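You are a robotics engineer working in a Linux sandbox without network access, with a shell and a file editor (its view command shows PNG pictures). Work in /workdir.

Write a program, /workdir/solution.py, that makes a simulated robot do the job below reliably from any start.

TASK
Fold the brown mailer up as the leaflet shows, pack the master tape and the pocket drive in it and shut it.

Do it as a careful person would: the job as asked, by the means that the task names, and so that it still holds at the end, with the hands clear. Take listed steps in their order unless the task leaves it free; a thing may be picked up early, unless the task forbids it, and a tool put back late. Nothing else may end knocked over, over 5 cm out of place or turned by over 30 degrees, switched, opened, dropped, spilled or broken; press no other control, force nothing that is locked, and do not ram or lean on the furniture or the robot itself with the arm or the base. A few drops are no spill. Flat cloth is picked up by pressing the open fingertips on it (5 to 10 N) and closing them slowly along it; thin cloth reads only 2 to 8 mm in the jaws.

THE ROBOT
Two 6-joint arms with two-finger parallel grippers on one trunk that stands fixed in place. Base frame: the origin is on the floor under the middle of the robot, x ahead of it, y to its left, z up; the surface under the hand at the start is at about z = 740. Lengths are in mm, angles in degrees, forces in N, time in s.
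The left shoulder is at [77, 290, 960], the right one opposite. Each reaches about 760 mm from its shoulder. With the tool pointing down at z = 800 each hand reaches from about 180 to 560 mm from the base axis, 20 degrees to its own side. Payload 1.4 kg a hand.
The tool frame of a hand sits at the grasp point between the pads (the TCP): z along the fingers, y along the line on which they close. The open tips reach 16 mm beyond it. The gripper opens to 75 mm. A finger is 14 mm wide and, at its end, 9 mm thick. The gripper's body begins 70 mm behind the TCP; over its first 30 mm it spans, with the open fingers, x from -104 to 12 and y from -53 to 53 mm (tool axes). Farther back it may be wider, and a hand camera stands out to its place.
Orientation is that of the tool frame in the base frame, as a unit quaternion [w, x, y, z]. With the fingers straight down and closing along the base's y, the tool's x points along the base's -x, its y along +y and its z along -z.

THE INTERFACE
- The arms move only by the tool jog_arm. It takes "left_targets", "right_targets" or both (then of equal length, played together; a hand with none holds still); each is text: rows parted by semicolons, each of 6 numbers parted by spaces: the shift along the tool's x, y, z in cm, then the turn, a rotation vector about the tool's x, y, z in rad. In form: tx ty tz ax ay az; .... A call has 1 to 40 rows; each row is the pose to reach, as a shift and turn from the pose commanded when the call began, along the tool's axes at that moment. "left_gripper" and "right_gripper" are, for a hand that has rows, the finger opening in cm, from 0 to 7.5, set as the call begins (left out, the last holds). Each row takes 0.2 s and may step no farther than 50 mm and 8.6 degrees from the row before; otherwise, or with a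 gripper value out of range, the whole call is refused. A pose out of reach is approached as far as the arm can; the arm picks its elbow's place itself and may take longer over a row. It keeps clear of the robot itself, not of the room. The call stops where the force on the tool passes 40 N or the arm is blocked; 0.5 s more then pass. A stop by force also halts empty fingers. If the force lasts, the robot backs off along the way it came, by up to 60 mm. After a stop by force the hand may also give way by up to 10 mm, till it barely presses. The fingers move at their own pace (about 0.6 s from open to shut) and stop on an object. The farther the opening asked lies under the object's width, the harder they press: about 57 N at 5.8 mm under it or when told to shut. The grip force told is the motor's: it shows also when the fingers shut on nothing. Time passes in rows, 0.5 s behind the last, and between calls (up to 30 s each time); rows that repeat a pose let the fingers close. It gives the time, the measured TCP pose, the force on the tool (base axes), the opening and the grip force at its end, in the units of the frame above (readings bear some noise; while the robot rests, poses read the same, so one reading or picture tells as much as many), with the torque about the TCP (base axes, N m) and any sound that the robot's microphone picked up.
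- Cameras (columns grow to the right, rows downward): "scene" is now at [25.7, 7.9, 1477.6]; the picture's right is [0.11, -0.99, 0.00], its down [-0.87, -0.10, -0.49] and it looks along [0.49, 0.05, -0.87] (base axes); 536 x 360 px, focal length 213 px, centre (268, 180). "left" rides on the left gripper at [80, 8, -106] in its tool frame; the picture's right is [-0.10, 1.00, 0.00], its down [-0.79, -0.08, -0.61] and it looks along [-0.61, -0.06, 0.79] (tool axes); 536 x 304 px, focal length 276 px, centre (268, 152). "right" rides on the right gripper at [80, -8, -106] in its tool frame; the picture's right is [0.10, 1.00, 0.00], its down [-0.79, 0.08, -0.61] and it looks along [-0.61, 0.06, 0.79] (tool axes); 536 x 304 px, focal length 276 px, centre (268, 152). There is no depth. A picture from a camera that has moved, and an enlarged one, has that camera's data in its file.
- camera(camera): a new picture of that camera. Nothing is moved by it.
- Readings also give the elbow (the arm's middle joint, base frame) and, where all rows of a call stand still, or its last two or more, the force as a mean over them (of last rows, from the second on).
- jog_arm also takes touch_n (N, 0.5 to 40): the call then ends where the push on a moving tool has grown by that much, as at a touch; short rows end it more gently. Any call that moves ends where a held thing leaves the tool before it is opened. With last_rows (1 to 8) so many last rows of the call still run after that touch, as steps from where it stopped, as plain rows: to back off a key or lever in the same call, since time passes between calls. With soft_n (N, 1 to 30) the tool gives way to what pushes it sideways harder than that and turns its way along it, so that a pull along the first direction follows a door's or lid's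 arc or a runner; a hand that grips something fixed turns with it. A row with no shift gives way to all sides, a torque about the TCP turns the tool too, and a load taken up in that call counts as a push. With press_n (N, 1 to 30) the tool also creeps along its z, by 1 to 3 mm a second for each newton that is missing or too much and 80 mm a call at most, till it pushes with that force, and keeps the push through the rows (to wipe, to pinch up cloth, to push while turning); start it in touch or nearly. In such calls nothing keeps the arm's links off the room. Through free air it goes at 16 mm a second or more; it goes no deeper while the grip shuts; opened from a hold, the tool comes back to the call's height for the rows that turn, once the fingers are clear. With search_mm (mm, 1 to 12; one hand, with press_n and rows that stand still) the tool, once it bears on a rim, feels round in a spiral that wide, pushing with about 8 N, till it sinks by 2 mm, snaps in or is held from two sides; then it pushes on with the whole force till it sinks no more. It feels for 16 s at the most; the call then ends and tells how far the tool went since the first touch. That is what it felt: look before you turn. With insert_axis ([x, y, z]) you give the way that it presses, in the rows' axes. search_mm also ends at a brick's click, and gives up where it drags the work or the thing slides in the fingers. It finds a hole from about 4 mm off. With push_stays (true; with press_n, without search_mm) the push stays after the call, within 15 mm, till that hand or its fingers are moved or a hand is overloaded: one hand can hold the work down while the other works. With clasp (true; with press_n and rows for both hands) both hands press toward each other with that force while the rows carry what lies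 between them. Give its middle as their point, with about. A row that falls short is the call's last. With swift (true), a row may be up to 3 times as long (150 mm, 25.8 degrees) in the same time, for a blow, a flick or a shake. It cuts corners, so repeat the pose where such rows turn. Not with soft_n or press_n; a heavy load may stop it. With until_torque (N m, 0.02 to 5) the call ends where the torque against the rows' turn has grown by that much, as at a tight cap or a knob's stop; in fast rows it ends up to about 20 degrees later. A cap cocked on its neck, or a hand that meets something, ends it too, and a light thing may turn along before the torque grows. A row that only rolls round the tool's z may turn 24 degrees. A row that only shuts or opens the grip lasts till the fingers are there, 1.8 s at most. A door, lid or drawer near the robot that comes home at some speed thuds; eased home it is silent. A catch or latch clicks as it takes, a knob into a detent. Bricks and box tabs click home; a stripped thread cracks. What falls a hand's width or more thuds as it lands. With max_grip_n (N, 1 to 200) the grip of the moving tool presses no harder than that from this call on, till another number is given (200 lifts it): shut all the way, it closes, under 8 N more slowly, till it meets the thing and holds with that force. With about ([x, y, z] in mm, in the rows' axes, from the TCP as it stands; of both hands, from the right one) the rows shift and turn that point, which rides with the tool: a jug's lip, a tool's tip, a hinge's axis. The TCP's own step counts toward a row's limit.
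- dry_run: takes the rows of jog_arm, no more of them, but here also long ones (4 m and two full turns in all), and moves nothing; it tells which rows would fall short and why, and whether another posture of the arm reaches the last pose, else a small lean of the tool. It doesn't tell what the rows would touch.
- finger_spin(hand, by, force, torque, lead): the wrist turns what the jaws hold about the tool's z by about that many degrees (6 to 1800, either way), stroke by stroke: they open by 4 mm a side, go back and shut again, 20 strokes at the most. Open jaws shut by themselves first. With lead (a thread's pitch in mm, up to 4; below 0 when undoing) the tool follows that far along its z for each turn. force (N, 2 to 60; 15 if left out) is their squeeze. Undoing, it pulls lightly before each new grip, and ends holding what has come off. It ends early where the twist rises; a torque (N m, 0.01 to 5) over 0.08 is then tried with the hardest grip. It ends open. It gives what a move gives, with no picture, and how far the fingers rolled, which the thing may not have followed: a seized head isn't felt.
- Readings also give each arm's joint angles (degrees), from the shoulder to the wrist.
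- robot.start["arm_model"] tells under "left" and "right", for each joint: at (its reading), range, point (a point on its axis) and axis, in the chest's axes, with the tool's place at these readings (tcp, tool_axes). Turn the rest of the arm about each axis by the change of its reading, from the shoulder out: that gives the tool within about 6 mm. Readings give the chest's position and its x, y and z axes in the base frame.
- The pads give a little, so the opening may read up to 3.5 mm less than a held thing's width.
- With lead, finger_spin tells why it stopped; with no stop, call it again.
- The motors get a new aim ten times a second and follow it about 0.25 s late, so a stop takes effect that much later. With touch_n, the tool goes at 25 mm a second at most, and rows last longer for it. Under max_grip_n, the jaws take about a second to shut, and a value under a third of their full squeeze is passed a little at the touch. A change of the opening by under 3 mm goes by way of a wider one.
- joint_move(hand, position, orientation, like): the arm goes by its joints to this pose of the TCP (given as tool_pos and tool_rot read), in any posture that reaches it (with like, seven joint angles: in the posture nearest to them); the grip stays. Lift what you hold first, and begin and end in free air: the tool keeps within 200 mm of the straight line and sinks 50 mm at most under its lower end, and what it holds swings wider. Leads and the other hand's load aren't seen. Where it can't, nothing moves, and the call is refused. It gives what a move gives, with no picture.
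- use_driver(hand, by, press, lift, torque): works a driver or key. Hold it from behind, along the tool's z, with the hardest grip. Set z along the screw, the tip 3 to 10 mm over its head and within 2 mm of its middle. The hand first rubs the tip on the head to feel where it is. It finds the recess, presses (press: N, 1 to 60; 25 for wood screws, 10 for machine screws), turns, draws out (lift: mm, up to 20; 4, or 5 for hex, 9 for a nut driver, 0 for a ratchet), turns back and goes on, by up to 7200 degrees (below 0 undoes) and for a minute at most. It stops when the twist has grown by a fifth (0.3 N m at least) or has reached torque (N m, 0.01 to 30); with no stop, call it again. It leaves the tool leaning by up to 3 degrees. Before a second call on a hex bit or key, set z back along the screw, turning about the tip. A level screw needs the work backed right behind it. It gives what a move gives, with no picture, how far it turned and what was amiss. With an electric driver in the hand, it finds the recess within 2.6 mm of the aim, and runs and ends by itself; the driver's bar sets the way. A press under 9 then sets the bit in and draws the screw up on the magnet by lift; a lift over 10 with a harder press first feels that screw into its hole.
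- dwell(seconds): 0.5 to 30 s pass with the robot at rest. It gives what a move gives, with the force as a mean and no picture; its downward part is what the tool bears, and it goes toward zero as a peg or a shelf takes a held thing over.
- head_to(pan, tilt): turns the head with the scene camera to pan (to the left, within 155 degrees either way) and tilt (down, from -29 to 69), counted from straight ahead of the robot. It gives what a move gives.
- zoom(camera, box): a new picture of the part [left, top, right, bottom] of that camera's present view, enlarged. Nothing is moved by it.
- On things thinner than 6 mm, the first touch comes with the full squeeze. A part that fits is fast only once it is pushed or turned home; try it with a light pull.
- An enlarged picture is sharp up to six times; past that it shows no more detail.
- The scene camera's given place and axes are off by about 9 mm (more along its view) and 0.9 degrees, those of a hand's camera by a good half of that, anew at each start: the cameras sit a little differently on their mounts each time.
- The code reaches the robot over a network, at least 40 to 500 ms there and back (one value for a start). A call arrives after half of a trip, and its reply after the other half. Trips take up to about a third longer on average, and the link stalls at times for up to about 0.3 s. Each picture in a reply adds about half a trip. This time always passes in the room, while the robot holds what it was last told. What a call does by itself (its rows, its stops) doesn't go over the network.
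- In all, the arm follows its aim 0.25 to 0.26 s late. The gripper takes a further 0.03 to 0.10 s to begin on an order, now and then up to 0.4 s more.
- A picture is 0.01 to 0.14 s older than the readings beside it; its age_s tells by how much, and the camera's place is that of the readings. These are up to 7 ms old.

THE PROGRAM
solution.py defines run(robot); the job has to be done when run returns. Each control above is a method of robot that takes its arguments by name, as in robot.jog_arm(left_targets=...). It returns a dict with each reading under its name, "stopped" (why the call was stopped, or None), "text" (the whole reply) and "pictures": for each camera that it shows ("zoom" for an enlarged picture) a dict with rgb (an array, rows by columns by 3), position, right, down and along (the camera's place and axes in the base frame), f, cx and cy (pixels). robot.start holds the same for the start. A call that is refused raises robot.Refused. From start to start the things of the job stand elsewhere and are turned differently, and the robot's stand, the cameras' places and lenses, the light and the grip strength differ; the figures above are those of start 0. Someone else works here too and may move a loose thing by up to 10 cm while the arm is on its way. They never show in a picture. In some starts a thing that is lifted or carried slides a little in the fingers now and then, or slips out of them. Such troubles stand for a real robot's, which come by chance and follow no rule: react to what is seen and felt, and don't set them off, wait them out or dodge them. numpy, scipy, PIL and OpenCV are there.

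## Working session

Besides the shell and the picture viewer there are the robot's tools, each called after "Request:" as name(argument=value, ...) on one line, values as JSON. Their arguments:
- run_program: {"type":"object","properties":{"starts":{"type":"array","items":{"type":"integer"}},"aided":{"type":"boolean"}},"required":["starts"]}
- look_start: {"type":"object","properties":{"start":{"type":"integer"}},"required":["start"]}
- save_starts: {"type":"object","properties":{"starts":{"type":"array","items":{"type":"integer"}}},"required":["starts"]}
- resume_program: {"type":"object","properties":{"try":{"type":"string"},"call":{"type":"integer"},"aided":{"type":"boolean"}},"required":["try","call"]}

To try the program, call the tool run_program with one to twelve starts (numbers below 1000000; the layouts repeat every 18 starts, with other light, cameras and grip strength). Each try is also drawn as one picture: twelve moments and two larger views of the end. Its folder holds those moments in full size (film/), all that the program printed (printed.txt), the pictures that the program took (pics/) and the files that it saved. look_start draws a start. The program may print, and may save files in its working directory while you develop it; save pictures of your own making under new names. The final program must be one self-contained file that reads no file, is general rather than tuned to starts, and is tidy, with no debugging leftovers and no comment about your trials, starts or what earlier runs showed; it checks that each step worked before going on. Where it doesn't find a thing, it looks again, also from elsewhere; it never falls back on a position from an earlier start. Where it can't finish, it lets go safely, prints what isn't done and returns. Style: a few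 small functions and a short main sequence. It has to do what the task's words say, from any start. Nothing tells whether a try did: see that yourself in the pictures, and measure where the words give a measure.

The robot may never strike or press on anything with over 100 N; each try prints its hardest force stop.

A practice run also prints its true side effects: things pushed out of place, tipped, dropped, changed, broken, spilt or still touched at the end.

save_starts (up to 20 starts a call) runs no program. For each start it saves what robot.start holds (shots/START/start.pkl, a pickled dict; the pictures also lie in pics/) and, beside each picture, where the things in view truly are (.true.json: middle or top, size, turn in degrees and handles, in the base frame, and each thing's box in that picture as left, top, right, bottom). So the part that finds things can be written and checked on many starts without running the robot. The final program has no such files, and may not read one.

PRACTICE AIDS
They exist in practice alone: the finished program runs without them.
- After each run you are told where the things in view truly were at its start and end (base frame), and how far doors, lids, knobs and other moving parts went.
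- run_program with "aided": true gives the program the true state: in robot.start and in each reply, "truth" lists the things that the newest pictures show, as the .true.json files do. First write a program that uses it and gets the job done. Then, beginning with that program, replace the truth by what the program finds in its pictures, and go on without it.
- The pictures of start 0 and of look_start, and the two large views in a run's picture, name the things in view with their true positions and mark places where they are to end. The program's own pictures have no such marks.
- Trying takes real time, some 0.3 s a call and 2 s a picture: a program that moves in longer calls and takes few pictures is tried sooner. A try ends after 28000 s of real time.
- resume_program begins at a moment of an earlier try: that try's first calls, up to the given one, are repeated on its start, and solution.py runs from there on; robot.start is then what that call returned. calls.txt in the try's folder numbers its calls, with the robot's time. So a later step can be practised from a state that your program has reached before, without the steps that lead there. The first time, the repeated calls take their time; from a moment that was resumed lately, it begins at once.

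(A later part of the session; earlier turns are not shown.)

Request:
run_program(starts=[158,166,172,173,174,178,179,162,165,168,169,176], aided=true)

```text
start 158: the program ran to its end; ended at 1067 s after 443 calls; force stops 0; side effects: none; picture: runs/057_start158/film.png
truly, at the start (base frame, mm): brown mailer middle [364.0, 100.0, 742.0], turned 28.0 degrees; master tape middle [298.0, -122.0, 748.0], turned 127.0 degrees; brown mailer inside top [362.0, 104.0, 743.0], turned 28.0 degrees; pocket drive middle [498.0, -187.0, 748.0], turned 101.0 degrees; brown mailer back wall middle [326.0, 173.0, 742.0], turned to -0.1 degrees (shut 90.0, open 0.0); brown mailer left back ear middle [235.0, 124.0, 742.0], turned to -0.0 degrees (shut 90.0, open 0.0); brown mailer left outer wall middle [262.0, 48.0, 742.0], turned to -0.0 degrees (shut 90.0, open 0.0); brown mailer left front ear middle [310.0, -18.0, 742.0], turned to -0.0 degrees (shut 90.0, open 0.0); brown mailer lid middle [288.0, 244.0, 742.0], turned to -0.0 degrees (shut 90.0, open 0.0); brown mailer left lid wing middle [205.0, 201.0, 742.0], turned to -0.0 degrees (shut 90.0, open 0.0); brown mailer left wall top middle [232.0, 32.0, 742.0], turned to -0.0 degrees (shut 90.0, open 0.0); brown mailer right back ear middle [417.0, 219.0, 742.0], turned to -0.0 degrees (shut 90.0, open 0.0); brown mailer front wall middle [401.0, 28.0, 742.0], turned to -0.0 degrees (shut 90.0, open 0.0); brown mailer left inner wall middle [203.0, 17.0, 742.0], turned to -0.0 degrees (shut 90.0, open 0.0); brown mailer right outer wall middle [465.0, 153.0, 742.0], turned to -0.0 degrees (shut 90.0, open 0.0); brown mailer right lid wing middle [372.0, 288.0, 742.0], turned to -0.0 degrees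 (shut 90.0, open 0.0)
truly, at the end (base frame, mm): brown mailer middle [408.0, 12.0, 741.0], turned -90.0 degrees; brown mailer inside top [412.0, 12.0, 743.0], turned -90.0 degrees; brown mailer left wall top middle [408.0, 93.0, 803.0], turned to 80.9 degrees (shut 90.0, open 0.0); brown mailer left front ear middle [379.0, 93.0, 771.0], turned to 89.5 degrees (shut 90.0, open 0.0); brown mailer left outer wall middle [408.0, 96.0, 772.0], turned to 89.6 degrees (shut 90.0, open 0.0); brown mailer right wall top middle [408.0, -68.0, 803.0], turned to 80.5 degrees (shut 90.0, open 0.0); brown mailer left inner wall middle [408.0, 89.0, 774.0], turned to 98.4 degrees (shut 90.0, open 0.0); brown mailer left lid wing middle [410.0, 80.0, 778.0], turned to 101.2 degrees (shut 90.0, open 0.0); brown mailer left back ear middle [436.0, 93.0, 770.0], turned to 89.5 degrees (shut 90.0, open 0.0); brown mailer right outer wall middle [408.0, -71.0, 772.0], turned to 89.6 degrees (shut 90.0, open 0.0); brown mailer right inner wall middle [408.0, -64.0, 774.0], turned to 98.7 degrees (shut 90.0, open 0.0); brown mailer right lid wing middle [410.0, -55.0, 778.0], turned to 102.6 degrees (shut 90.0, open 0.0); brown mailer right back ear middle [436.0, -68.0, 770.0], turned to 89.5 degrees (shut 90.0, open 0.0); brown mailer lid middle [409.0, 12.0, 800.0], turned to 91.8 degrees (shut 90.0, open 0.0); green synth lead middle [328.0, 512.0, 743.0]; green plug middle [423.0, 491.0, 746.0], turned -90.0 degrees
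truly, parts that move: brown mailer back wall turns from 90 (shut) to 0 (open) degrees: -0.1 at the start, -0.1 to 91.4 on the way, 90.8 at the end; brown mailer left back ear turns from 90 (shut) to 0 (open) degrees: -0 at the start, -0.1 to 146.2 on the way, 89.5 at the end; brown mailer left outer wall turns from 90 (shut) to 0 (open) degrees: -0 at the start, -0 to 90.4 on the way, 89.6 at the end; brown mailer left front ear turns from 90 (shut) to 0 (open) degrees: -0 at the start, -16.6 to 169.5 on the way, 89.5 at the end; brown mailer lid turns from 90 (shut) to 0 (open) degrees: -0 at the start, -4.5 to 91.9 on the way, 91.8 at the end; brown mailer left lid wing turns from 90 (shut) to 0 (open) degrees: -0 at the start, -23.9 to 172 on the way, 101.2 at the end; brown mailer left wall top turns from 90 (shut) to 0 (open) degrees: -0 at the start, -0 to 96.4 on the way, 80.9 at the end; brown mailer right back ear turns from 90 (shut) to 0 (open) degrees: -0 at the start, -0.1 to 145.5 on the way, 89.5 at the end

start 166: the program ran to its end; ended at 790 s after 369 calls; force stops 0; side effects: none; picture: runs/057_start166/film.png
truly, at the start (base frame, mm): brown mailer middle [279.0, 92.0, 741.0], turned -73.0 degrees; master tape middle [237.0, -158.0, 748.0], turned -5.0 degrees; brown mailer inside top [283.0, 93.0, 743.0], turned -73.0 degrees; pocket drive middle [297.0, -307.0, 748.0], turned -138.0 degrees; brown mailer back wall middle [358.0, 115.0, 741.0], turned to -0.0 degrees (shut 90.0, open 0.0); brown mailer right inner wall middle [331.0, -82.0, 741.0], turned to -0.0 degrees (shut 90.0, open 0.0); brown mailer right back ear middle [386.0, 16.0, 741.0], turned to 0.0 degrees (shut 90.0, open 0.0); brown mailer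 right outer wall middle [312.0, -18.0, 741.0], turned to -0.0 degrees (shut 90.0, open 0.0); brown mailer front wall middle [201.0, 68.0, 741.0], turned to 0.0 degrees (shut 90.0, open 0.0); brown mailer left back ear middle [327.0, 213.0, 741.0], turned to 0.0 degrees (shut 90.0, open 0.0); brown mailer left outer wall middle [247.0, 201.0, 741.0], turned to -0.0 degrees (shut 90.0, open 0.0); brown mailer lid middle [435.0, 138.0, 741.0], turned to -0.0 degrees (shut 90.0, open 0.0); brown mailer right wall top middle [322.0, -50.0, 741.0], turned to -0.0 degrees (shut 90.0, open 0.0); brown mailer right front ear middle [232.0, -30.0, 741.0], turned to -0.0 degrees (shut 90.0, open 0.0); brown mailer right lid wing middle [462.0, 48.0, 741.0], turned to 0.0 degrees (shut 90.0, open 0.0); brown mailer left wall top middle [237.0, 233.0, 741.0], turned to -0.0 degrees (shut 90.0, open 0.0)
truly, at the end (base frame, mm): brown mailer middle [383.0, 18.0, 741.0], turned -90.0 degrees; brown mailer inside top [387.0, 18.0, 743.0], turned -90.0 degrees; brown mailer left wall top middle [383.0, 99.0, 803.0], turned to 79.6 degrees (shut 90.0, open 0.0); brown mailer left front ear middle [355.0, 99.0, 770.0], turned to 89.5 degrees (shut 90.0, open 0.0); brown mailer left outer wall middle [383.0, 102.0, 772.0], turned to 89.6 degrees (shut 90.0, open 0.0); brown mailer left inner wall middle [383.0, 95.0, 774.0], turned to 99.6 degrees (shut 90.0, open 0.0); brown mailer right wall top middle [383.0, -62.0, 803.0], turned to 76.6 degrees (shut 90.0, open 0.0); brown mailer left lid wing middle [387.0, 86.0, 778.0], turned to 101.4 degrees (shut 90.0, open 0.0); green plug middle [373.0, 441.0, 746.0], turned -90.0 degrees; brown mailer left back ear middle [413.0, 99.0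, 771.0], turned to 89.4 degrees (shut 90.0, open 0.0); green synth lead middle [278.0, 462.0, 743.0]; brown mailer right front ear middle [355.0, -62.0, 770.0], turned to 89.5 degrees (shut 90.0, open 0.0); brown mailer right outer wall middle [383.0, -65.0, 772.0], turned to 89.7 degrees (shut 90.0, open 0.0); brown mailer right inner wall middle [383.0, -58.0, 774.0], turned to 102.6 degrees (shut 90.0, open 0.0); brown mailer right lid wing middle [387.0, -50.0, 778.0], turned to 99.1 degrees (shut 90.0, open 0.0); brown mailer right back ear middle [413.0, -62.0, 771.0], turned to 89.5 degrees (shut 90.0, open 0.0)
truly, parts that move: brown mailer back wall turns from 90 (shut) to 0 (open) degrees: -0 at the start, -0 to 91.3 on the way, 88.8 at the end; brown mailer right inner wall turns from 90 (shut) to 0 (open) degrees: -0 at the start, -0.2 to 113.3 on the way, 102.6 at the end; brown mailer right back ear turns from 90 (shut) to 0 (open) degrees: 0 at the start, -0.6 to 130.5 on the way, 89.5 at the end; brown mailer right outer wall turns from 90 (shut) to 0 (open) degrees: -0 at the start, -0 to 90.6 on the way, 89.7 at the end; brown mailer front wall turns from 90 (shut) to 0 (open) degrees: 0 at the start, 0 to 144.3 on the way, 91.2 at the end; brown mailer left back ear turns from 90 (shut) to 0 (open) degrees: 0 at the start, 0 to 147.8 on the way, 89.4 at the end; brown mailer left outer wall turns from 90 (shut) to 0 (open) degrees: -0 at the start, -0 to 90.4 on the way, 89.6 at the end; brown mailer lid turns from 90 (shut) to 0 (open) degrees: -0 at the start, -4.3 to 94 on the way, 93.9 at the end

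start 172: the program ran to its end; ended at 1003 s after 477 calls; force stops 0; side effects: none; picture: runs/057_start172/film.png
truly, at the start (base frame, mm): brown mailer middle [430.0, 68.0, 742.0], turned -70.0 degrees; master tape middle [344.0, -147.0, 748.0], turned 101.0 degrees; brown mailer inside top [434.0, 69.0, 743.0], turned -70.0 degrees; pocket drive middle [567.0, -172.0, 748.0], turned -165.0 degrees; brown mailer left front ear middle [320.0, 137.0, 742.0], turned to -0.0 degrees (shut 90.0, open 0.0); brown mailer front wall middle [353.0, 40.0, 742.0], turned to -0.0 degrees (shut 90.0, open 0.0); brown mailer left outer wall middle [392.0, 175.0, 742.0], turned to -0.0 degrees (shut 90.0, open 0.0); brown mailer left wall top middle [380.0, 207.0, 742.0], turned to -0.0 degrees (shut 90.0, open 0.0); brown mailer left inner wall middle [369.0, 238.0, 742.0], turned to -0.0 degrees (shut 90.0, open 0.0); brown mailer right front ear middle [389.0, -56.0, 742.0], turned to -0.0 degrees (shut 90.0, open 0.0); brown mailer left back ear middle [472.0, 191.0, 742.0], turned to -0.0 degrees (shut 90.0, open 0.0); brown mailer back wall middle [508.0, 95.0, 742.0], turned to -0.0 degrees (shut 90.0, open 0.0); brown mailer right outer wall middle [469.0, -40.0, 742.0], turned to -0.0 degrees (shut 90.0, open 0.0); brown mailer right wall top middle [480.0, -71.0, 742.0], turned to -0.0 degrees (shut 90.0, open 0.0); brown mailer right inner wall middle [491.0, -102.0, 742.0], turned to -0.0 degrees (shut 90.0, open 0.0); brown mailer right back ear middle [541.0, -2.0, 742.0], turned to -0.0 degrees (shut 90.0, open 0.0)
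truly, at the end (base frame, mm): brown mailer middle [405.0, 29.0, 741.0], turned -91.0 degrees; brown mailer inside top [409.0, 29.0, 743.0], turned -91.0 degrees; brown mailer left wall top middle [406.0, 109.0, 803.0], turned to 81.1 degrees (shut 90.0, open 0.0); brown mailer left front ear middle [377.0, 110.0, 771.0], turned to 89.7 degrees (shut 90.0, open 0.0); brown mailer left outer wall middle [406.0, 113.0, 772.0], turned to 89.6 degrees (shut 90.0, open 0.0); brown mailer left inner wall middle [406.0, 106.0, 774.0], turned to 98.2 degrees (shut 90.0, open 0.0); brown mailer left lid wing middle [408.0, 97.0, 778.0], turned to 100.8 degrees (shut 90.0, open 0.0); brown mailer left back ear middle [434.0, 109.0, 770.0], turned to 89.5 degrees (shut 90.0, open 0.0); brown mailer right wall top middle [404.0, -51.0, 803.0], turned to 80.3 degrees (shut 90.0, open 0.0); green synth lead middle [378.0, 462.0, 743.0]; brown mailer right outer wall middle [404.0, -54.0, 772.0], turned to 89.6 degrees (shut 90.0, open 0.0); brown mailer right inner wall middle [404.0, -47.0, 774.0], turned to 98.9 degrees (shut 90.0, open 0.0); brown mailer lid middle [406.0, 29.0, 800.0], turned to 92.3 degrees (shut 90.0, open 0.0); green plug middle [473.0, 441.0, 746.0], turned -90.0 degrees; brown mailer right lid wing middle [406.0, -39.0, 778.0], turned to 100.4 degrees (shut 90.0, open 0.0); brown mailer front wall middle [353.0, 30.0, 772.0], turned to 90.1 degrees (shut 90.0, open 0.0)
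truly, parts that move: brown mailer left front ear turns from 90 (shut) to 0 (open) degrees: -0 at the start, -18.4 to 169.3 on the way, 89.7 at the end; brown mailer front wall turns from 90 (shut) to 0 (open) degrees: -0 at the start, -0 to 144.9 on the way, 90.1 at the end; brown mailer left outer wall turns from 90 (shut) to 0 (open) degrees: -0 at the start, -0.2 to 90.4 on the way, 89.6 at the end; brown mailer left wall top turns from 90 (shut) to 0 (open) degrees: -0 at the start, -0 to 97.1 on the way, 81.1 at the end; brown mailer left inner wall turns from 90 (shut) to 0 (open) degrees: -0 at the start, -0.1 to 111.7 on the way, 98.2 at the end; brown mailer right front ear turns from 90 (shut) to 0 (open) degrees: -0 at the start, -18.4 to 165.5 on the way, 89.6 at the end; brown mailer left back ear turns from 90 (shut) to 0 (open) degrees: -0 at the start, -1.4 to 148.7 on the way, 89.5 at the end; brown mailer back wall turns from 90 (shut) to 0 (open) degrees: -0 at the start, -0 to 91.4 on the way, 90.4 at the end

start 173: the program ran to its end; ended at 903 s after 395 calls; force stops 0; side effects: none; picture: runs/057_start173/film.png
truly, at the start (base frame, mm): brown mailer middle [358.0, 9.0, 742.0], turned -103.0 degrees; master tape middle [479.0, -209.0, 748.0], turned -95.0 degrees; brown mailer inside top [362.0, 8.0, 743.0], turned -103.0 degrees; pocket drive middle [378.0, -212.0, 750.0], turned 63.0 degrees; brown mailer right inner wall middle [319.0, -168.0, 742.0], turned to -0.0 degrees (shut 90.0, open 0.0); brown mailer right wall top middle [326.0, -135.0, 742.0], turned to -0.0 degrees (shut 90.0, open 0.0); brown mailer right outer wall middle [333.0, -102.0, 742.0], turned to 0.0 degrees (shut 90.0, open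 0.0); brown mailer front wall middle [278.0, 27.0, 742.0], turned to -0.0 degrees (shut 90.0, open 0.0); brown mailer left front ear middle [301.0, 126.0, 742.0], turned to -0.0 degrees (shut 90.0, open 0.0); brown mailer right back ear middle [414.0, -109.0, 741.0], turned to 0.0 degrees (shut 90.0, open 0.0); brown mailer right front ear middle [257.0, -74.0, 742.0], turned to -0.0 degrees (shut 90.0, open 0.0); brown mailer left outer wall middle [383.0, 120.0, 742.0], turned to -0.0 degrees (shut 90.0, open 0.0); brown mailer left wall top middle [390.0, 153.0, 742.0], turned to -0.0 degrees (shut 90.0, open 0.0); brown mailer right lid wing middle [496.0, -118.0, 742.0], turned to -0.0 degrees (shut 90.0, open 0.0); brown mailer left inner wall middle [397.0, 185.0, 742.0], turned to -0.0 degrees (shut 90.0, open 0.0); brown mailer back wall middle [438.0, -9.0, 741.0], turned to 0.0 degrees (shut 90.0, open 0.0)
truly, at the end (base frame, mm): brown mailer middle [404.0, 24.0, 741.0], turned -91.0 degrees; brown mailer left wall top middle [406.0, 104.0, 803.0], turned to 80.9 degrees (shut 90.0, open 0.0); brown mailer left front ear middle [377.0, 104.0, 771.0], turned to 89.7 degrees (shut 90.0, open 0.0); brown mailer left outer wall middle [406.0, 107.0, 772.0], turned to 89.6 degrees (shut 90.0, open 0.0); brown mailer left inner wall middle [406.0, 100.0, 774.0], turned to 98.3 degrees (shut 90.0, open 0.0); brown mailer left lid wing middle [407.0, 92.0, 778.0], turned to 101.2 degrees (shut 90.0, open 0.0); brown mailer left back ear middle [434.0, 103.0, 770.0], turned to 89.5 degrees (shut 90.0, open 0.0); brown mailer right wall top middle [403.0, -56.0, 803.0], turned to 80.9 degrees (shut 90.0, open 0.0); brown mailer right front ear middle [373.0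, -55.0, 771.0], turned to 89.7 degrees (shut 90.0, open 0.0); green synth lead middle [378.0, 462.0, 743.0]; brown mailer right outer wall middle [402.0, -60.0, 772.0], turned to 89.6 degrees (shut 90.0, open 0.0); brown mailer right inner wall middle [403.0, -52.0, 774.0], turned to 98.4 degrees (shut 90.0, open 0.0); brown mailer right lid wing middle [404.0, -44.0, 778.0], turned to 101.6 degrees (shut 90.0, open 0.0); brown mailer right back ear middle [431.0, -57.0, 770.0], turned to 89.5 degrees (shut 90.0, open 0.0); brown mailer lid middle [405.0, 24.0, 800.0], turned to 91.7 degrees (shut 90.0, open 0.0); brown mailer front wall middle [352.0, 25.0, 772.0], turned to 89.5 degrees (shut 90.0, open 0.0)
truly, parts that move: brown mailer right inner wall turns from 90 (shut) to 0 (open) degrees: -0 at the start, -0.1 to 112.2 on the way, 98.4 at the end; brown mailer right wall top turns from 90 (shut) to 0 (open) degrees: -0 at the start, -0.4 to 97.7 on the way, 80.9 at the end; brown mailer right outer wall turns from 90 (shut) to 0 (open) degrees: 0 at the start, -0.1 to 90.4 on the way, 89.6 at the end; brown mailer front wall turns from 90 (shut) to 0 (open) degrees: -0 at the start, -0 to 145.1 on the way, 89.5 at the end; brown mailer left front ear turns from 90 (shut) to 0 (open) degrees: -0 at the start, -19.1 to 167.3 on the way, 89.7 at the end; brown mailer right back ear turns from 90 (shut) to 0 (open) degrees: 0 at the start, 0 to 142.2 on the way, 89.5 at the end; brown mailer right front ear turns from 90 (shut) to 0 (open) degrees: -0 at the start, -19.1 to 170.1 on the way, 89.7 at the end; brown mailer left outer wall turns from 90 (shut) to 0 (open) degrees: -0 at the start, -0.1 to 90.4 on the way, 89.6 at the end

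start 174: the program ran to its end; ended at 824 s after 365 calls; force stops 0; side effects: none; picture: runs/057_start174/film.png
truly, at the start (base frame, mm): brown mailer middle [378.0, 2.0, 741.0], turned -80.0 degrees; master tape middle [363.0, -278.0, 748.0], turned -73.0 degrees; brown mailer inside top [382.0, 3.0, 743.0], turned -80.0 degrees; pocket drive middle [552.0, -222.0, 748.0], turned 9.0 degrees; brown mailer front wall middle [298.0, -12.0, 741.0], turned to 0.0 degrees (shut 90.0, open 0.0); brown mailer left front ear middle [280.0, 89.0, 741.0], turned to -0.0 degrees (shut 90.0, open 0.0); brown mailer right inner wall middle [410.0, -176.0, 741.0], turned to -0.0 degrees (shut 90.0, open 0.0); brown mailer left outer wall middle [358.0, 114.0, 741.0], turned to -0.0 degrees (shut 90.0, open 0.0); brown mailer right wall top middle [404.0, -143.0, 741.0], turned to -0.0 degrees (shut 90.0, open 0.0); brown mailer left wall top middle [352.0, 148.0, 741.0], turned to -0.0 degrees (shut 90.0, open 0.0); brown mailer right front ear middle [317.0, -113.0, 741.0], turned to -0.0 degrees (shut 90.0, open 0.0); brown mailer right outer wall middle [398.0, -110.0, 741.0], turned to -0.0 degrees (shut 90.0, open 0.0); brown mailer left inner wall middle [346.0, 180.0, 741.0], turned to -0.0 degrees (shut 90.0, open 0.0); brown mailer back wall middle [459.0, 17.0, 741.0], turned to -0.0 degrees (shut 90.0, open 0.0); brown mailer left back ear middle [439.0, 117.0, 741.0], turned to 0.0 degrees (shut 90.0, open 0.0); brown mailer right back ear middle [475.0, -84.0, 741.0], turned to 0.0 degrees (shut 90.0, open 0.0)
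truly, at the end (base frame, mm): brown mailer middle [395.0, 17.0, 741.0], turned -90.0 degrees; brown mailer inside top [399.0, 17.0, 743.0], turned -90.0 degrees; brown mailer left wall top middle [395.0, 98.0, 803.0], turned to 80.1 degrees (shut 90.0, open 0.0); brown mailer left front ear middle [366.0, 97.0, 771.0], turned to 89.8 degrees (shut 90.0, open 0.0); green synth lead middle [378.0, 412.0, 743.0]; brown mailer left outer wall middle [395.0, 101.0, 772.0], turned to 89.6 degrees (shut 90.0, open 0.0); brown mailer left inner wall middle [395.0, 94.0, 774.0], turned to 99.2 degrees (shut 90.0, open 0.0); brown mailer left lid wing middle [396.0, 85.0, 778.0], turned to 101.2 degrees (shut 90.0, open 0.0); brown mailer right wall top middle [395.0, -63.0, 803.0], turned to 80.9 degrees (shut 90.0, open 0.0); brown mailer left back ear middle [423.0, 97.0, 770.0], turned to 89.5 degrees (shut 90.0, open 0.0); green plug middle [473.0, 391.0, 746.0], turned -90.0 degrees; brown mailer right outer wall middle [395.0, -66.0, 772.0], turned to 89.6 degrees (shut 90.0, open 0.0); brown mailer right inner wall middle [395.0, -59.0, 774.0], turned to 98.3 degrees (shut 90.0, open 0.0); brown mailer right lid wing middle [396.0, -51.0, 778.0], turned to 100.0 degrees (shut 90.0, open 0.0); brown mailer right back ear middle [423.0, -63.0, 770.0], turned to 89.5 degrees (shut 90.0, open 0.0); green plug middle [473.0, 433.0, 746.0], turned -90.0 degrees
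truly, parts that move: brown mailer front wall turns from 90 (shut) to 0 (open) degrees: 0 at the start, 0 to 145.8 on the way, 89.3 at the end; brown mailer left front ear turns from 90 (shut) to 0 (open) degrees: -0 at the start, -20.8 to 169.4 on the way, 89.8 at the end; brown mailer right inner wall turns from 90 (shut) to 0 (open) degrees: -0 at the start, -0.1 to 111.7 on the way, 98.3 at the end; brown mailer left outer wall turns from 90 (shut) to 0 (open) degrees: -0 at the start, -0 to 90.4 on the way, 89.6 at the end; brown mailer right wall top turns from 90 (shut) to 0 (open) degrees: -0 at the start, -0.4 to 97.9 on the way, 80.9 at the end; brown mailer left wall top turns from 90 (shut) to 0 (open) degrees: -0 at the start, -0 to 96.2 on the way, 80.1 at the end; brown mailer right front ear turns from 90 (shut) to 0 (open) degrees: -0 at the start, -20.8 to 170.1 on the way, 89.8 at the end; brown mailer right outer wall turns from 90 (shut) to 0 (open) degrees: -0 at the start, -0.1 to 90.4 on the way, 89.6 at the end

start 178: the program ran to its end; ended at 915 s after 399 calls; force stops 0; side effects: none; picture: runs/057_start178/film.png
truly, at the start (base frame, mm): brown mailer middle [254.0, -24.0, 742.0], turned -53.0 degrees; master tape middle [483.0, -112.0, 748.0], turned -152.0 degrees; brown mailer inside top [257.0, -22.0, 743.0], turned -53.0 degrees; pocket drive middle [316.0, -208.0, 750.0], turned 95.0 degrees; brown mailer right inner wall middle [363.0, -168.0, 741.0], turned to 0.0 degrees (shut 90.0, open 0.0); brown mailer right wall top middle [343.0, -142.0, 741.0], turned to 0.0 degrees (shut 90.0, open 0.0); brown mailer right front ear middle [252.0, -155.0, 742.0], turned to -0.0 degrees (shut 90.0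, open 0.0); brown mailer right outer wall middle [323.0, -115.0, 742.0], turned to -0.0 degrees (shut 90.0, open 0.0); brown mailer left back ear middle [256.0, 106.0, 742.0], turned to 0.0 degrees (shut 90.0, open 0.0); brown mailer back wall middle [319.0, 25.0, 742.0], turned to -0.0 degrees (shut 90.0, open 0.0); brown mailer left outer wall middle [185.0, 67.0, 742.0], turned to -0.0 degrees (shut 90.0, open 0.0); brown mailer left lid wing middle [326.0, 149.0, 742.0], turned to 0.0 degrees (shut 90.0, open 0.0); brown mailer right back ear middle [380.0, -57.0, 742.0], turned to -0.0 degrees (shut 90.0, open 0.0); brown mailer lid middle [383.0, 74.0, 742.0], turned to 0.0 degrees (shut 90.0, open 0.0); brown mailer front wall middle [189.0, -74.0, 742.0], turned to 0.0 degrees (shut 90.0, open 0.0); brown mailer tuck flap middle [444.0, 120.0, 741.0], turned to 0.0 degrees (shut 90.0, open 0.0)
truly, at the end (base frame, mm): brown mailer middle [373.0, 19.0, 741.0], turned -88.0 degrees; master tape middle [375.0, 24.0, 751.0], turned -90.0 degrees; brown mailer left wall top middle [371.0, 100.0, 803.0], turned to 76.9 degrees (shut 90.0, open 0.0); brown mailer left outer wall middle [371.0, 103.0, 772.0], turned to 89.7 degrees (shut 90.0, open 0.0); green plug middle [323.0, 441.0, 746.0], turned -90.0 degrees; brown mailer right wall top middle [375.0, -61.0, 803.0], turned to 80.1 degrees (shut 90.0, open 0.0); brown mailer left inner wall middle [371.0, 96.0, 774.0], turned to 102.3 degrees (shut 90.0, open 0.0); brown mailer left lid wing middle [373.0, 87.0, 778.0], turned to 100.8 degrees (shut 90.0, open 0.0); brown mailer left back ear middle [399.0, 100.0, 770.0], turned to 89.5 degrees (shut 90.0, open 0.0); brown mailer right outer wall middle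 [375.0, -64.0, 772.0], turned to 89.6 degrees (shut 90.0, open 0.0); brown mailer right inner wall middle [375.0, -57.0, 774.0], turned to 99.2 degrees (shut 90.0, open 0.0); brown mailer right lid wing middle [377.0, -48.0, 778.0], turned to 100.3 degrees (shut 90.0, open 0.0); green plug middle [323.0, 483.0, 746.0], turned -90.0 degrees; brown mailer right back ear middle [404.0, -60.0, 770.0], turned to 89.5 degrees (shut 90.0, open 0.0); green synth lead middle [228.0, 462.0, 743.0]; brown mailer lid middle [374.0, 20.0, 800.0], turned to 91.9 degrees (shut 90.0, open 0.0)
truly, parts that move: brown mailer right inner wall turns from 90 (shut) to 0 (open) degrees: 0 at the start, -0.1 to 112.5 on the way, 99.2 at the end; brown mailer right wall top turns from 90 (shut) to 0 (open) degrees: 0 at the start, -0.4 to 96.7 on the way, 80.1 at the end; brown mailer right front ear turns from 90 (shut) to 0 (open) degrees: -0 at the start, -21.2 to 170.3 on the way, 89.8 at the end; brown mailer right outer wall turns from 90 (shut) to 0 (open) degrees: -0 at the start, -0.1 to 90.4 on the way, 89.6 at the end; brown mailer left back ear turns from 90 (shut) to 0 (open) degrees: 0 at the start, -0.4 to 129.4 on the way, 89.5 at the end; brown mailer back wall turns from 90 (shut) to 0 (open) degrees: -0 at the start, -0.5 to 91.4 on the way, 90.8 at the end; brown mailer left outer wall turns from 90 (shut) to 0 (open) degrees: -0 at the start, -0 to 90.5 on the way, 89.7 at the end; brown mailer left lid wing turns from 90 (shut) to 0 (open) degrees: 0 at the start, -25.1 to 172 on the way, 100.8 at the end

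start 179: the program ran to its end; ended at 926 s after 430 calls; force stops 0; side effects: none; picture: runs/057_start179/film.png
truly, at the start (base frame, mm): brown mailer middle [397.0, 154.0, 741.0], turned -116.0 degrees; master tape middle [545.0, -265.0, 748.0], turned -12.0 degrees; brown mailer inside top [400.0, 152.0, 743.0], turned -116.0 degrees; pocket drive middle [508.0, -141.0, 748.0], turned -53.0 degrees; brown mailer right front ear middle [279.0, 98.0, 741.0], turned to -0.0 degrees (shut 90.0, open 0.0); brown mailer front wall middle [324.0, 190.0, 741.0], turned to 0.0 degrees (shut 90.0, open 0.0); brown mailer right outer wall middle [346.0, 52.0, 741.0], turned to -0.0 degrees (shut 90.0, open 0.0); brown mailer right wall top middle [331.0, 22.0, 741.0], turned to -0.0 degrees (shut 90.0, open 0.0); brown mailer right inner wall middle [317.0, -8.0, 741.0], turned to -0.0 degrees (shut 90.0, open 0.0); brown mailer right back ear middle [424.0, 27.0, 741.0], turned to 0.0 degrees (shut 90.0, open 0.0); brown mailer back wall middle [470.0, 118.0, 741.0], turned to -0.0 degrees (shut 90.0, open 0.0); brown mailer left front ear middle [370.0, 282.0, 741.0], turned to -0.0 degrees (shut 90.0, open 0.0); brown mailer left outer wall middle [447.0, 256.0, 741.0], turned to -0.0 degrees (shut 90.0, open 0.0); brown mailer right lid wing middle [501.0, -2.0, 741.0], turned to 0.0 degrees (shut 90.0, open 0.0); brown mailer left back ear middle [514.0, 210.0, 741.0], turned to 0.0 degrees (shut 90.0, open 0.0); brown mailer left wall top middle [462.0, 287.0, 741.0], turned to -0.0 degrees (shut 90.0, open 0.0)
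truly, at the end (base frame, mm): brown mailer middle [389.0, 11.0, 741.0], turned -91.0 degrees; brown mailer inside top [393.0, 11.0, 743.0], turned -91.0 degrees; brown mailer left wall top middle [390.0, 91.0, 803.0], turned to 79.9 degrees (shut 90.0, open 0.0); brown mailer right wall top middle [388.0, -69.0, 803.0], turned to 80.2 degrees (shut 90.0, open 0.0); brown mailer left front ear middle [361.0, 92.0, 771.0], turned to 89.5 degrees (shut 90.0, open 0.0); brown mailer left outer wall middle [390.0, 95.0, 772.0], turned to 89.6 degrees (shut 90.0, open 0.0); brown mailer left inner wall middle [390.0, 88.0, 774.0], turned to 99.3 degrees (shut 90.0, open 0.0); brown mailer right front ear middle [359.0, -69.0, 771.0], turned to 89.5 degrees (shut 90.0, open 0.0); brown mailer left lid wing middle [392.0, 79.0, 778.0], turned to 100.0 degrees (shut 90.0, open 0.0); brown mailer right outer wall middle [388.0, -72.0, 772.0], turned to 89.6 degrees (shut 90.0, open 0.0); brown mailer right inner wall middle [388.0, -65.0, 774.0], turned to 99.0 degrees (shut 90.0, open 0.0); brown mailer left back ear middle [419.0, 91.0, 770.0], turned to 89.5 degrees (shut 90.0, open 0.0); brown mailer right lid wing middle [390.0, -57.0, 778.0], turned to 100.4 degrees (shut 90.0, open 0.0); brown mailer right back ear middle [416.0, -69.0, 770.0], turned to 89.5 degrees (shut 90.0, open 0.0); brown mailer lid middle [390.0, 11.0, 800.0], turned to 91.6 degrees (shut 90.0, open 0.0); brown mailer front wall middle [337.0, 12.0, 772.0], turned to 89.4 degrees (shut 90.0, open 0.0)
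truly, parts that move: brown mailer right front ear turns from 90 (shut) to 0 (open) degrees: -0 at the start, -17.1 to 167.7 on the way, 89.5 at the end; brown mailer front wall turns from 90 (shut) to 0 (open) degrees: 0 at the start, 0 to 144.3 on the way, 89.4 at the end; brown mailer right outer wall turns from 90 (shut) to 0 (open) degrees: -0 at the start, -0.1 to 90.4 on the way, 89.6 at the end; brown mailer right wall top turns from 90 (shut) to 0 (open) degrees: -0 at the start, -0.1 to 96.1 on the way, 80.2 at the end; brown mailer right inner wall turns from 90 (shut) to 0 (open) degrees: -0 at the start, -0 to 110.2 on the way, 99 at the end; brown mailer right back ear turns from 90 (shut) to 0 (open) degrees: 0 at the start, -0.8 to 140.4 on the way, 89.5 at the end; brown mailer back wall turns from 90 (shut) to 0 (open) degrees: -0 at the start, -0 to 91.4 on the way, 91.1 at the end; brown mailer left front ear turns from 90 (shut) to 0 (open) degrees: -0 at the start, -17.1 to 170.4 on the way, 89.5 at the end

start 162: the program ran to its end; ended at 1013 s after 414 calls; force stops 0; side effects: none; picture: runs/057_start162/film.png
truly, at the start (base frame, mm): brown mailer middle [476.0, 83.0, 742.0], turned -16.0 degrees; master tape middle [398.0, -150.0, 748.0], turned 117.0 degrees; brown mailer inside top [477.0, 87.0, 743.0], turned -16.0 degrees; pocket drive middle [524.0, -165.0, 748.0], turned 25.0 degrees; brown mailer left inner wall middle [302.0, 131.0, 742.0], turned to -0.0 degrees (shut 90.0, open 0.0); brown mailer left wall top middle [333.0, 123.0, 742.0], turned to -0.0 degrees (shut 90.0, open 0.0); brown mailer left outer wall middle [366.0, 114.0, 742.0], turned to -0.0 degrees (shut 90.0, open 0.0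); brown mailer left front ear middle [355.0, 33.0, 742.0], turned to -0.0 degrees (shut 90.0, open 0.0); brown mailer left back ear middle [399.0, 188.0, 742.0], turned to -0.0 degrees (shut 90.0, open 0.0); brown mailer front wall middle [454.0, 4.0, 742.0], turned to -0.0 degrees (shut 90.0, open 0.0); brown mailer left lid wing middle [429.0, 265.0, 742.0], turned to -0.0 degrees (shut 90.0, open 0.0); brown mailer back wall middle [498.0, 162.0, 742.0], turned to -0.0 degrees (shut 90.0, open 0.0); brown mailer right front ear middle [553.0, -22.0, 742.0], turned to -0.0 degrees (shut 90.0, open 0.0); brown mailer lid middle [519.0, 239.0, 742.0], turned to 0.0 degrees (shut 90.0, open 0.0); brown mailer right outer wall middle [585.0, 52.0, 742.0], turned to -0.0 degrees (shut 90.0, open 0.0); brown mailer right back ear middle [596.0, 133.0, 742.0], turned to -0.0 degrees (shut 90.0, open 0.0)
truly, at the end (base frame, mm): brown mailer middle [406.0, 22.0, 741.0], turned -91.0 degrees; brown mailer inside top [410.0, 22.0, 743.0], turned -91.0 degrees; brown mailer left wall top middle [407.0, 102.0, 803.0], turned to 80.9 degrees (shut 90.0, open 0.0); brown mailer left front ear middle [378.0, 102.0, 771.0], turned to 89.8 degrees (shut 90.0, open 0.0); brown mailer left outer wall middle [408.0, 105.0, 772.0], turned to 89.6 degrees (shut 90.0, open 0.0); brown mailer left inner wall middle [407.0, 98.0, 774.0], turned to 98.4 degrees (shut 90.0, open 0.0); brown mailer left lid wing middle [409.0, 89.0, 778.0], turned to 101.4 degrees (shut 90.0, open 0.0); brown mailer left back ear middle [436.0, 101.0, 770.0], turned to 89.5 degrees (shut 90.0, open 0.0); brown mailer right wall top middle [405.0, -58.0, 803.0], turned to 79.8 degrees (shut 90.0, open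 0.0); green synth lead middle [378.0, 462.0, 743.0]; brown mailer right front ear middle [376.0, -58.0, 771.0], turned to 89.7 degrees (shut 90.0, open 0.0); brown mailer right outer wall middle [405.0, -62.0, 772.0], turned to 89.6 degrees (shut 90.0, open 0.0); brown mailer right inner wall middle [405.0, -55.0, 774.0], turned to 99.4 degrees (shut 90.0, open 0.0); brown mailer lid middle [407.0, 22.0, 800.0], turned to 91.8 degrees (shut 90.0, open 0.0); brown mailer right lid wing middle [407.0, -47.0, 778.0], turned to 99.3 degrees (shut 90.0, open 0.0); brown mailer front wall middle [355.0, 22.0, 772.0], turned to 89.6 degrees (shut 90.0, open 0.0)
truly, parts that move: brown mailer left inner wall turns from 90 (shut) to 0 (open) degrees: -0 at the start, -0 to 111.6 on the way, 98.4 at the end; brown mailer left wall top turns from 90 (shut) to 0 (open) degrees: -0 at the start, -0.3 to 96.3 on the way, 80.9 at the end; brown mailer left outer wall turns from 90 (shut) to 0 (open) degrees: -0 at the start, -0 to 90.4 on the way, 89.6 at the end; brown mailer left front ear turns from 90 (shut) to 0 (open) degrees: -0 at the start, -17.2 to 169.5 on the way, 89.8 at the end; brown mailer left back ear turns from 90 (shut) to 0 (open) degrees: -0 at the start, -0.3 to 148.8 on the way, 89.5 at the end; brown mailer front wall turns from 90 (shut) to 0 (open) degrees: -0 at the start, -0.4 to 144.4 on the way, 89.6 at the end; brown mailer left lid wing turns from 90 (shut) to 0 (open) degrees: -0 at the start, -24 to 172 on the way, 101.4 at the end; brown mailer back wall turns from 90 (shut) to 0 (open) degrees: -0 at the start, -0 to 91.4 on the way, 90.8 at the end

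start 165: the program ran to its end; ended at 1339 s after 526 calls; force stops 0; side effects: none; picture: runs/057_start165/film.png
truly, at the start (base frame, mm): brown mailer middle [311.0, 96.0, 742.0], turned 54.0 degrees; master tape middle [423.0, -137.0, 748.0], turned -99.0 degrees; brown mailer inside top [308.0, 98.0, 743.0], turned 54.0 degrees; pocket drive middle [607.0, 62.0, 748.0], turned -12.0 degrees; brown mailer right back ear middle [306.0, 226.0, 742.0], turned to -0.0 degrees (shut 90.0, open 0.0); brown mailer right outer wall middle [378.0, 187.0, 742.0], turned to -0.0 degrees (shut 90.0, open 0.0); brown mailer right wall top middle [398.0, 215.0, 742.0], turned to -0.0 degrees (shut 90.0, open 0.0); brown mailer right inner wall middle [418.0, 241.0, 742.0], turned to -0.0 degrees (shut 90.0, open 0.0); brown mailer right lid wing middle [236.0, 268.0, 742.0], turned to -0.0 degrees (shut 90.0, open 0.0); brown mailer back wall middle [245.0, 144.0, 742.0], turned to -0.1 degrees (shut 90.0, open 0.0); brown mailer right front ear middle [436.0, 131.0, 742.0], turned to 0.0 degrees (shut 90.0, open 0.0); brown mailer lid middle [180.0, 192.0, 742.0], turned to -0.0 degrees (shut 90.0, open 0.0); brown mailer front wall middle [377.0, 47.0, 742.0], turned to -0.0 degrees (shut 90.0, open 0.0); mailer leaflet middle [460.0, 471.0, 873.0], turned -42.0 degrees; brown mailer left back ear middle [185.0, 60.0, 742.0], turned to -0.0 degrees (shut 90.0, open 0.0); brown mailer left outer wall middle [243.0, 4.0, 742.0], turned to -0.0 degrees (shut 90.0, open 0.0)
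truly, at the end (base frame, mm): brown mailer middle [404.0, 13.0, 741.0], turned -90.0 degrees; brown mailer inside top [408.0, 13.0, 743.0], turned -90.0 degrees; brown mailer left wall top middle [403.0, 93.0, 803.0], turned to 79.9 degrees (shut 90.0, open 0.0); brown mailer left outer wall middle [403.0, 97.0, 772.0], turned to 89.6 degrees (shut 90.0, open 0.0); brown mailer left inner wall middle [403.0, 90.0, 774.0], turned to 99.3 degrees (shut 90.0, open 0.0); mailer leaflet middle [460.0, 471.0, 873.0], turned -42.0 degrees; brown mailer right wall top middle [405.0, -67.0, 803.0], turned to 80.2 degrees (shut 90.0, open 0.0); brown mailer left lid wing middle [405.0, 81.0, 778.0], turned to 102.0 degrees (shut 90.0, open 0.0); brown mailer left back ear middle [432.0, 94.0, 770.0], turned to 89.5 degrees (shut 90.0, open 0.0); brown mailer right outer wall middle [405.0, -70.0, 772.0], turned to 89.6 degrees (shut 90.0, open 0.0); brown mailer right inner wall middle [405.0, -63.0, 774.0], turned to 99.0 degrees (shut 90.0, open 0.0); brown mailer right lid wing middle [406.0, -56.0, 778.0], turned to 96.5 degrees (shut 90.0, open 0.0); brown mailer right back ear middle [433.0, -67.0, 770.0], turned to 89.5 degrees (shut 90.0, open 0.0); brown mailer lid middle [405.0, 13.0, 800.0], turned to 91.8 degrees (shut 90.0, open 0.0); brown mailer front wall middle [352.0, 13.0, 772.0], turned to 89.6 degrees (shut 90.0, open 0.0); brown mailer tuck flap middle [355.0, 13.0, 771.0], turned to 87.7 degrees (shut 90.0, open 0.0)
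truly, parts that move: brown mailer right back ear turns from 90 (shut) to 0 (open) degrees: -0 at the start, -1.6 to 140.1 on the way, 89.5 at the end; brown mailer right outer wall turns from 90 (shut) to 0 (open) degrees: -0 at the start, -0.1 to 90.4 on the way, 89.6 at the end; brown mailer right wall top turns from 90 (shut) to 0 (open) degrees: -0 at the start, -0.2 to 97.4 on the way, 80.2 at the end; brown mailer right inner wall turns from 90 (shut) to 0 (open) degrees: -0 at the start, -0 to 112.4 on the way, 99 at the end; brown mailer right lid wing turns from 90 (shut) to 0 (open) degrees: -0 at the start, -1.2 to 168.9 on the way, 96.5 at the end; brown mailer back wall turns from 90 (shut) to 0 (open) degrees: -0.1 at the start, -0.1 to 91.4 on the way, 90.8 at the end; brown mailer right front ear turns from 90 (shut) to 0 (open) degrees: 0 at the start, -17.4 to 169.2 on the way, 89.5 at the end; brown mailer lid turns from 90 (shut) to 0 (open) degrees: -0 at the start, -4.1 to 91.8 on the way, 91.8 at the end

start 168: the program ran to its end; ended at 937 s after 390 calls; force stops 0; side effects: none; picture: runs/057_start168/film.png
truly, at the start (base frame, mm): brown mailer middle [357.0, 153.0, 741.0], turned -126.0 degrees; master tape middle [305.0, -124.0, 748.0], turned -37.0 degrees; brown mailer inside top [360.0, 150.0, 743.0], turned -126.0 degrees; pocket drive middle [491.0, -264.0, 748.0], turned -94.0 degrees; brown mailer front wall middle [291.0, 201.0, 741.0], turned to 0.0 degrees (shut 90.0, open 0.0); brown mailer left front ear middle [353.0, 283.0, 741.0], turned to -0.0 degrees (shut 90.0, open 0.0); brown mailer left outer wall middle [425.0, 245.0, 741.0], turned to -0.0 degrees (shut 90.0, open 0.0);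 brown mailer back wall middle [423.0, 104.0, 741.0], turned to -0.0 degrees (shut 90.0, open 0.0); brown mailer left wall top middle [445.0, 272.0, 741.0], turned to -0.0 degrees (shut 90.0, open 0.0); brown mailer right front ear middle [231.0, 118.0, 741.0], turned to -0.0 degrees (shut 90.0, open 0.0); brown mailer right outer wall middle [289.0, 61.0, 741.0], turned to -0.0 degrees (shut 90.0, open 0.0); brown mailer left back ear middle [483.0, 187.0, 741.0], turned to 0.0 degrees (shut 90.0, open 0.0); brown mailer left inner wall middle [464.0, 298.0, 741.0], turned to -0.0 degrees (shut 90.0, open 0.0); brown mailer right inner wall middle [250.0, 7.0, 741.0], turned to -0.0 degrees (shut 90.0, open 0.0); brown mailer right back ear middle [361.0, 22.0, 741.0], turned to 0.0 degrees (shut 90.0, open 0.0); brown mailer right wall top middle [269.0, 34.0, 741.0], turned to -0.0 degrees (shut 90.0, open 0.0)
truly, at the end (base frame, mm): brown mailer middle [379.0, 22.0, 741.0], turned -91.0 degrees; brown mailer inside top [383.0, 22.0, 743.0], turned -91.0 degrees; brown mailer left wall top middle [381.0, 103.0, 803.0], turned to 80.2 degrees (shut 90.0, open 0.0); brown mailer left front ear middle [352.0, 103.0, 771.0], turned to 89.8 degrees (shut 90.0, open 0.0); brown mailer left outer wall middle [381.0, 106.0, 772.0], turned to 89.6 degrees (shut 90.0, open 0.0); brown mailer left inner wall middle [381.0, 99.0, 774.0], turned to 99.0 degrees (shut 90.0, open 0.0); brown mailer left lid wing middle [382.0, 90.0, 778.0], turned to 100.9 degrees (shut 90.0, open 0.0); brown mailer left back ear middle [409.0, 102.0, 770.0], turned to 89.5 degrees (shut 90.0, open 0.0); brown mailer right wall top middle [377.0, -58.0, 803.0], turned to 80.6 degrees (shut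 90.0, open 0.0); brown mailer right outer wall middle [377.0, -61.0, 772.0], turned to 89.6 degrees (shut 90.0, open 0.0); brown mailer right inner wall middle [377.0, -54.0, 774.0], turned to 98.6 degrees (shut 90.0, open 0.0); brown mailer right lid wing middle [379.0, -45.0, 778.0], turned to 102.2 degrees (shut 90.0, open 0.0); brown mailer right back ear middle [405.0, -58.0, 770.0], turned to 89.5 degrees (shut 90.0, open 0.0); brown mailer lid middle [379.0, 22.0, 800.0], turned to 91.7 degrees (shut 90.0, open 0.0); green plug middle [373.0, 491.0, 746.0], turned -90.0 degrees; brown mailer front wall middle [327.0, 24.0, 772.0], turned to 89.5 degrees (shut 90.0, open 0.0)
truly, parts that move: brown mailer front wall turns from 90 (shut) to 0 (open) degrees: 0 at the start, 0 to 144.4 on the way, 89.5 at the end; brown mailer left front ear turns from 90 (shut) to 0 (open) degrees: -0 at the start, -17.2 to 169 on the way, 89.8 at the end; brown mailer left outer wall turns from 90 (shut) to 0 (open) degrees: -0 at the start, -0.2 to 90.4 on the way, 89.6 at the end; brown mailer back wall turns from 90 (shut) to 0 (open) degrees: -0 at the start, -0 to 91.4 on the way, 90.9 at the end; brown mailer left wall top turns from 90 (shut) to 0 (open) degrees: -0 at the start, -0 to 96.8 on the way, 80.2 at the end; brown mailer right front ear turns from 90 (shut) to 0 (open) degrees: -0 at the start, -17.2 to 169.4 on the way, 89.8 at the end; brown mailer right outer wall turns from 90 (shut) to 0 (open) degrees: -0 at the start, -0.1 to 90.4 on the way, 89.6 at the end; brown mailer left back ear turns from 90 (shut) to 0 (open) degrees: 0 at the start, 0 to 147.5 on the way, 89.5 at the end

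start 169: the program ran to its end; ended at 1093 s after 419 calls; force stops 0; side effects: none; picture: runs/057_start169/film.png
truly, at the start (base frame, mm): brown mailer middle [436.0, 99.0, 742.0], turned 4.0 degrees; master tape middle [427.0, -185.0, 748.0], turned 63.0 degrees; brown mailer inside top [436.0, 103.0, 743.0], turned 4.0 degrees; pocket drive middle [292.0, -99.0, 748.0], turned -133.0 degrees; brown mailer left outer wall middle [322.0, 90.0, 742.0], turned to -0.0 degrees (shut 90.0, open 0.0); brown mailer left back ear middle [328.0, 172.0, 742.0], turned to -0.0 degrees (shut 90.0, open 0.0); brown mailer left wall top middle [289.0, 88.0, 742.0], turned to -0.0 degrees (shut 90.0, open 0.0); brown mailer left inner wall middle [256.0, 85.0, 742.0], turned to -0.0 degrees (shut 90.0, open 0.0); brown mailer left front ear middle [340.0, 11.0, 742.0], turned to -0.0 degrees (shut 90.0, open 0.0); brown mailer left lid wing middle [330.0, 254.0, 742.0], turned to -0.0 degrees (shut 90.0, open 0.0); brown mailer back wall middle [430.0, 181.0, 742.0], turned to -0.0 degrees (shut 90.0, open 0.0); brown mailer lid middle [424.0, 261.0, 742.0], turned to 0.0 degrees (shut 90.0, open 0.0); brown mailer front wall middle [442.0, 18.0, 742.0], turned to -0.0 degrees (shut 90.0, open 0.0); brown mailer right back ear middle [532.0, 187.0, 742.0], turned to -0.0 degrees (shut 90.0, open 0.0); brown mailer tuck flap middle [418.0, 337.0, 741.0], turned to 0.0 degrees (shut 90.0, open 0.0); brown mailer right outer wall middle [550.0, 108.0, 742.0], turned to -0.0 degrees (shut 90.0, open 0.0)
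truly, at the end (base frame, mm): brown mailer middle [406.0, 20.0, 741.0], turned -89.0 degrees; brown mailer inside top [410.0, 20.0, 743.0], turned -89.0 degrees; brown mailer left wall top middle [405.0, 100.0, 803.0], turned to 88.6 degrees (shut 90.0, open 0.0); brown mailer left front ear middle [376.0, 100.0, 771.0], turned to 89.4 degrees (shut 90.0, open 0.0); brown mailer left outer wall middle [405.0, 104.0, 772.0], turned to 89.5 degrees (shut 90.0, open 0.0); brown mailer left inner wall middle [405.0, 97.0, 773.0], turned to 90.7 degrees (shut 90.0, open 0.0); brown mailer left lid wing middle [407.0, 88.0, 778.0], turned to 101.0 degrees (shut 90.0, open 0.0); brown mailer right wall top middle [407.0, -60.0, 803.0], turned to 81.0 degrees (shut 90.0, open 0.0); green synth lead middle [328.0, 462.0, 743.0]; brown mailer left back ear middle [433.0, 101.0, 770.0], turned to 89.5 degrees (shut 90.0, open 0.0); green plug middle [423.0, 441.0, 746.0], turned -90.0 degrees; brown mailer right outer wall middle [407.0, -63.0, 772.0], turned to 89.6 degrees (shut 90.0, open 0.0); brown mailer right inner wall middle [407.0, -56.0, 774.0], turned to 98.2 degrees (shut 90.0, open 0.0); brown mailer right lid wing middle [408.0, -48.0, 778.0], turned to 100.2 degrees (shut 90.0, open 0.0); brown mailer right back ear middle [435.0, -60.0, 770.0], turned to 89.5 degrees (shut 90.0, open 0.0); brown mailer lid middle [406.0, 20.0, 800.0], turned to 91.8 degrees (shut 90.0, open 0.0)
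truly, parts that move: brown mailer left outer wall turns from 90 (shut) to 0 (open) degrees: -0 at the start, -0 to 90.4 on the way, 89.5 at the end; brown mailer left back ear turns from 90 (shut) to 0 (open) degrees: -0 at the start, -0.8 to 149.6 on the way, 89.5 at the end; brown mailer left wall top turns from 90 (shut) to 0 (open) degrees: -0 at the start, -0 to 99.2 on the way, 88.6 at the end; brown mailer left inner wall turns from 90 (shut) to 0 (open) degrees: -0 at the start, -0 to 111.7 on the way, 90.7 at the end; brown mailer left front ear turns from 90 (shut) to 0 (open) degrees: -0 at the start, -18.6 to 164.7 on the way, 89.4 at the end; brown mailer left lid wing turns from 90 (shut) to 0 (open) degrees: -0 at the start, -23.7 to 172 on the way, 101 at the end; brown mailer back wall turns from 90 (shut) to 0 (open) degrees: -0 at the start, -0 to 91.4 on the way, 90.9 at the end; brown mailer lid turns from 90 (shut) to 0 (open) degrees: 0 at the start, -4.5 to 91.8 on the way, 91.8 at the end

start 176: the program ran to its end; ended at 933 s after 429 calls; force stops 0; side effects: none; picture: runs/057_start176/film.png
truly, at the start (base frame, mm): brown mailer middle [364.0, 100.0, 742.0], turned 28.0 degrees; master tape middle [298.0, -122.0, 748.0], turned 127.0 degrees; brown mailer inside top [362.0, 104.0, 743.0], turned 28.0 degrees; pocket drive middle [498.0, -187.0, 748.0], turned 101.0 degrees; green synth lead middle [328.0, 512.0, 743.0]; brown mailer left front ear middle [310.0, -18.0, 742.0], turned to -0.0 degrees (shut 90.0, open 0.0); brown mailer tuck flap middle [253.0, 312.0, 742.0], turned to 0.0 degrees (shut 90.0, open 0.0); red synth lead middle [328.0, 601.0, 743.0]; green plug middle [423.0, 491.0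, 746.0], turned -90.0 degrees; green plug middle [423.0, 533.0, 746.0], turned -90.0 degrees; red plug middle [423.0, 580.0, 746.0], turned -90.0 degrees; brown mailer left inner wall middle [203.0, 17.0, 742.0], turned to -0.0 degrees (shut 90.0, open 0.0); brown mailer right lid wing middle [372.0, 288.0, 742.0], turned to -0.0 degrees (shut 90.0, open 0.0); brown mailer left wall top middle [232.0, 32.0, 742.0], turned to -0.0 degrees (shut 90.0, open 0.0); brown mailer left outer wall middle [262.0, 48.0, 742.0], turned to -0.0 degrees (shut 90.0, open 0.0); brown mailer front wall middle [401.0, 28.0, 742.0], turned to -0.0 degrees (shut 90.0, open 0.0)
truly, at the end (base frame, mm): brown mailer middle [403.0, 18.0, 741.0], turned -88.0 degrees; brown mailer inside top [407.0, 19.0, 743.0], turned -88.0 degrees; brown mailer left wall top middle [400.0, 99.0, 803.0], turned to 80.8 degrees (shut 90.0, open 0.0); brown mailer left front ear middle [371.0, 97.0, 771.0], turned to 89.5 degrees (shut 90.0, open 0.0); brown mailer left outer wall middle [400.0, 102.0, 772.0], turned to 89.6 degrees (shut 90.0, open 0.0); brown mailer left inner wall middle [400.0, 95.0, 774.0], turned to 98.5 degrees (shut 90.0, open 0.0); brown mailer left lid wing middle [402.0, 86.0, 778.0], turned to 101.0 degrees (shut 90.0, open 0.0); brown mailer right wall top middle [406.0, -62.0, 803.0], turned to 80.7 degrees (shut 90.0, open 0.0); brown mailer left back ear middle [428.0, 100.0, 770.0], turned to 89.5 degrees (shut 90.0, open 0.0); brown mailer right outer wall middle [407.0, -65.0, 772.0], turned to 89.6 degrees (shut 90.0, open 0.0); brown mailer right inner wall middle [406.0, -58.0, 774.0], turned to 98.5 degrees (shut 90.0, open 0.0); brown mailer right lid wing middle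 [407.0, -49.0, 778.0], turned to 100.5 degrees (shut 90.0, open 0.0); brown mailer right back ear middle [435.0, -61.0, 770.0], turned to 89.5 degrees (shut 90.0, open 0.0); brown mailer lid middle [404.0, 18.0, 800.0], turned to 91.6 degrees (shut 90.0, open 0.0); brown mailer front wall middle [351.0, 16.0, 772.0], turned to 89.4 degrees (shut 90.0, open 0.0); brown mailer tuck flap middle [354.0, 16.0, 771.0], turned to 87.9 degrees (shut 90.0, open 0.0)
truly, parts that move: brown mailer left front ear turns from 90 (shut) to 0 (open) degrees: -0 at the start, -19.4 to 170.9 on the way, 89.5 at the end; brown mailer tuck flap turns from 90 (shut) to 0 (open) degrees: 0 at the start, -5.2 to 119.2 on the way, 87.9 at the end; brown mailer left inner wall turns from 90 (shut) to 0 (open) degrees: -0 at the start, -0 to 110.5 on the way, 98.5 at the end; brown mailer right lid wing turns from 90 (shut) to 0 (open) degrees: -0 at the start, -0.7 to 172 on the way, 100.5 at the end; brown mailer left wall top turns from 90 (shut) to 0 (open) degrees: -0 at the start, -0.1 to 97.5 on the way, 80.8 at the end; brown mailer left outer wall turns from 90 (shut) to 0 (open) degrees: -0 at the start, -0 to 90.4 on the way, 89.6 at the end; brown mailer front wall turns from 90 (shut) to 0 (open) degrees: -0 at the start, -0 to 145.2 on the way, 89.4 at the end; brown mailer lid turns from 90 (shut) to 0 (open) degrees: -0 at the start, -4.5 to 91.7 on the way, 91.6 at the end
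```

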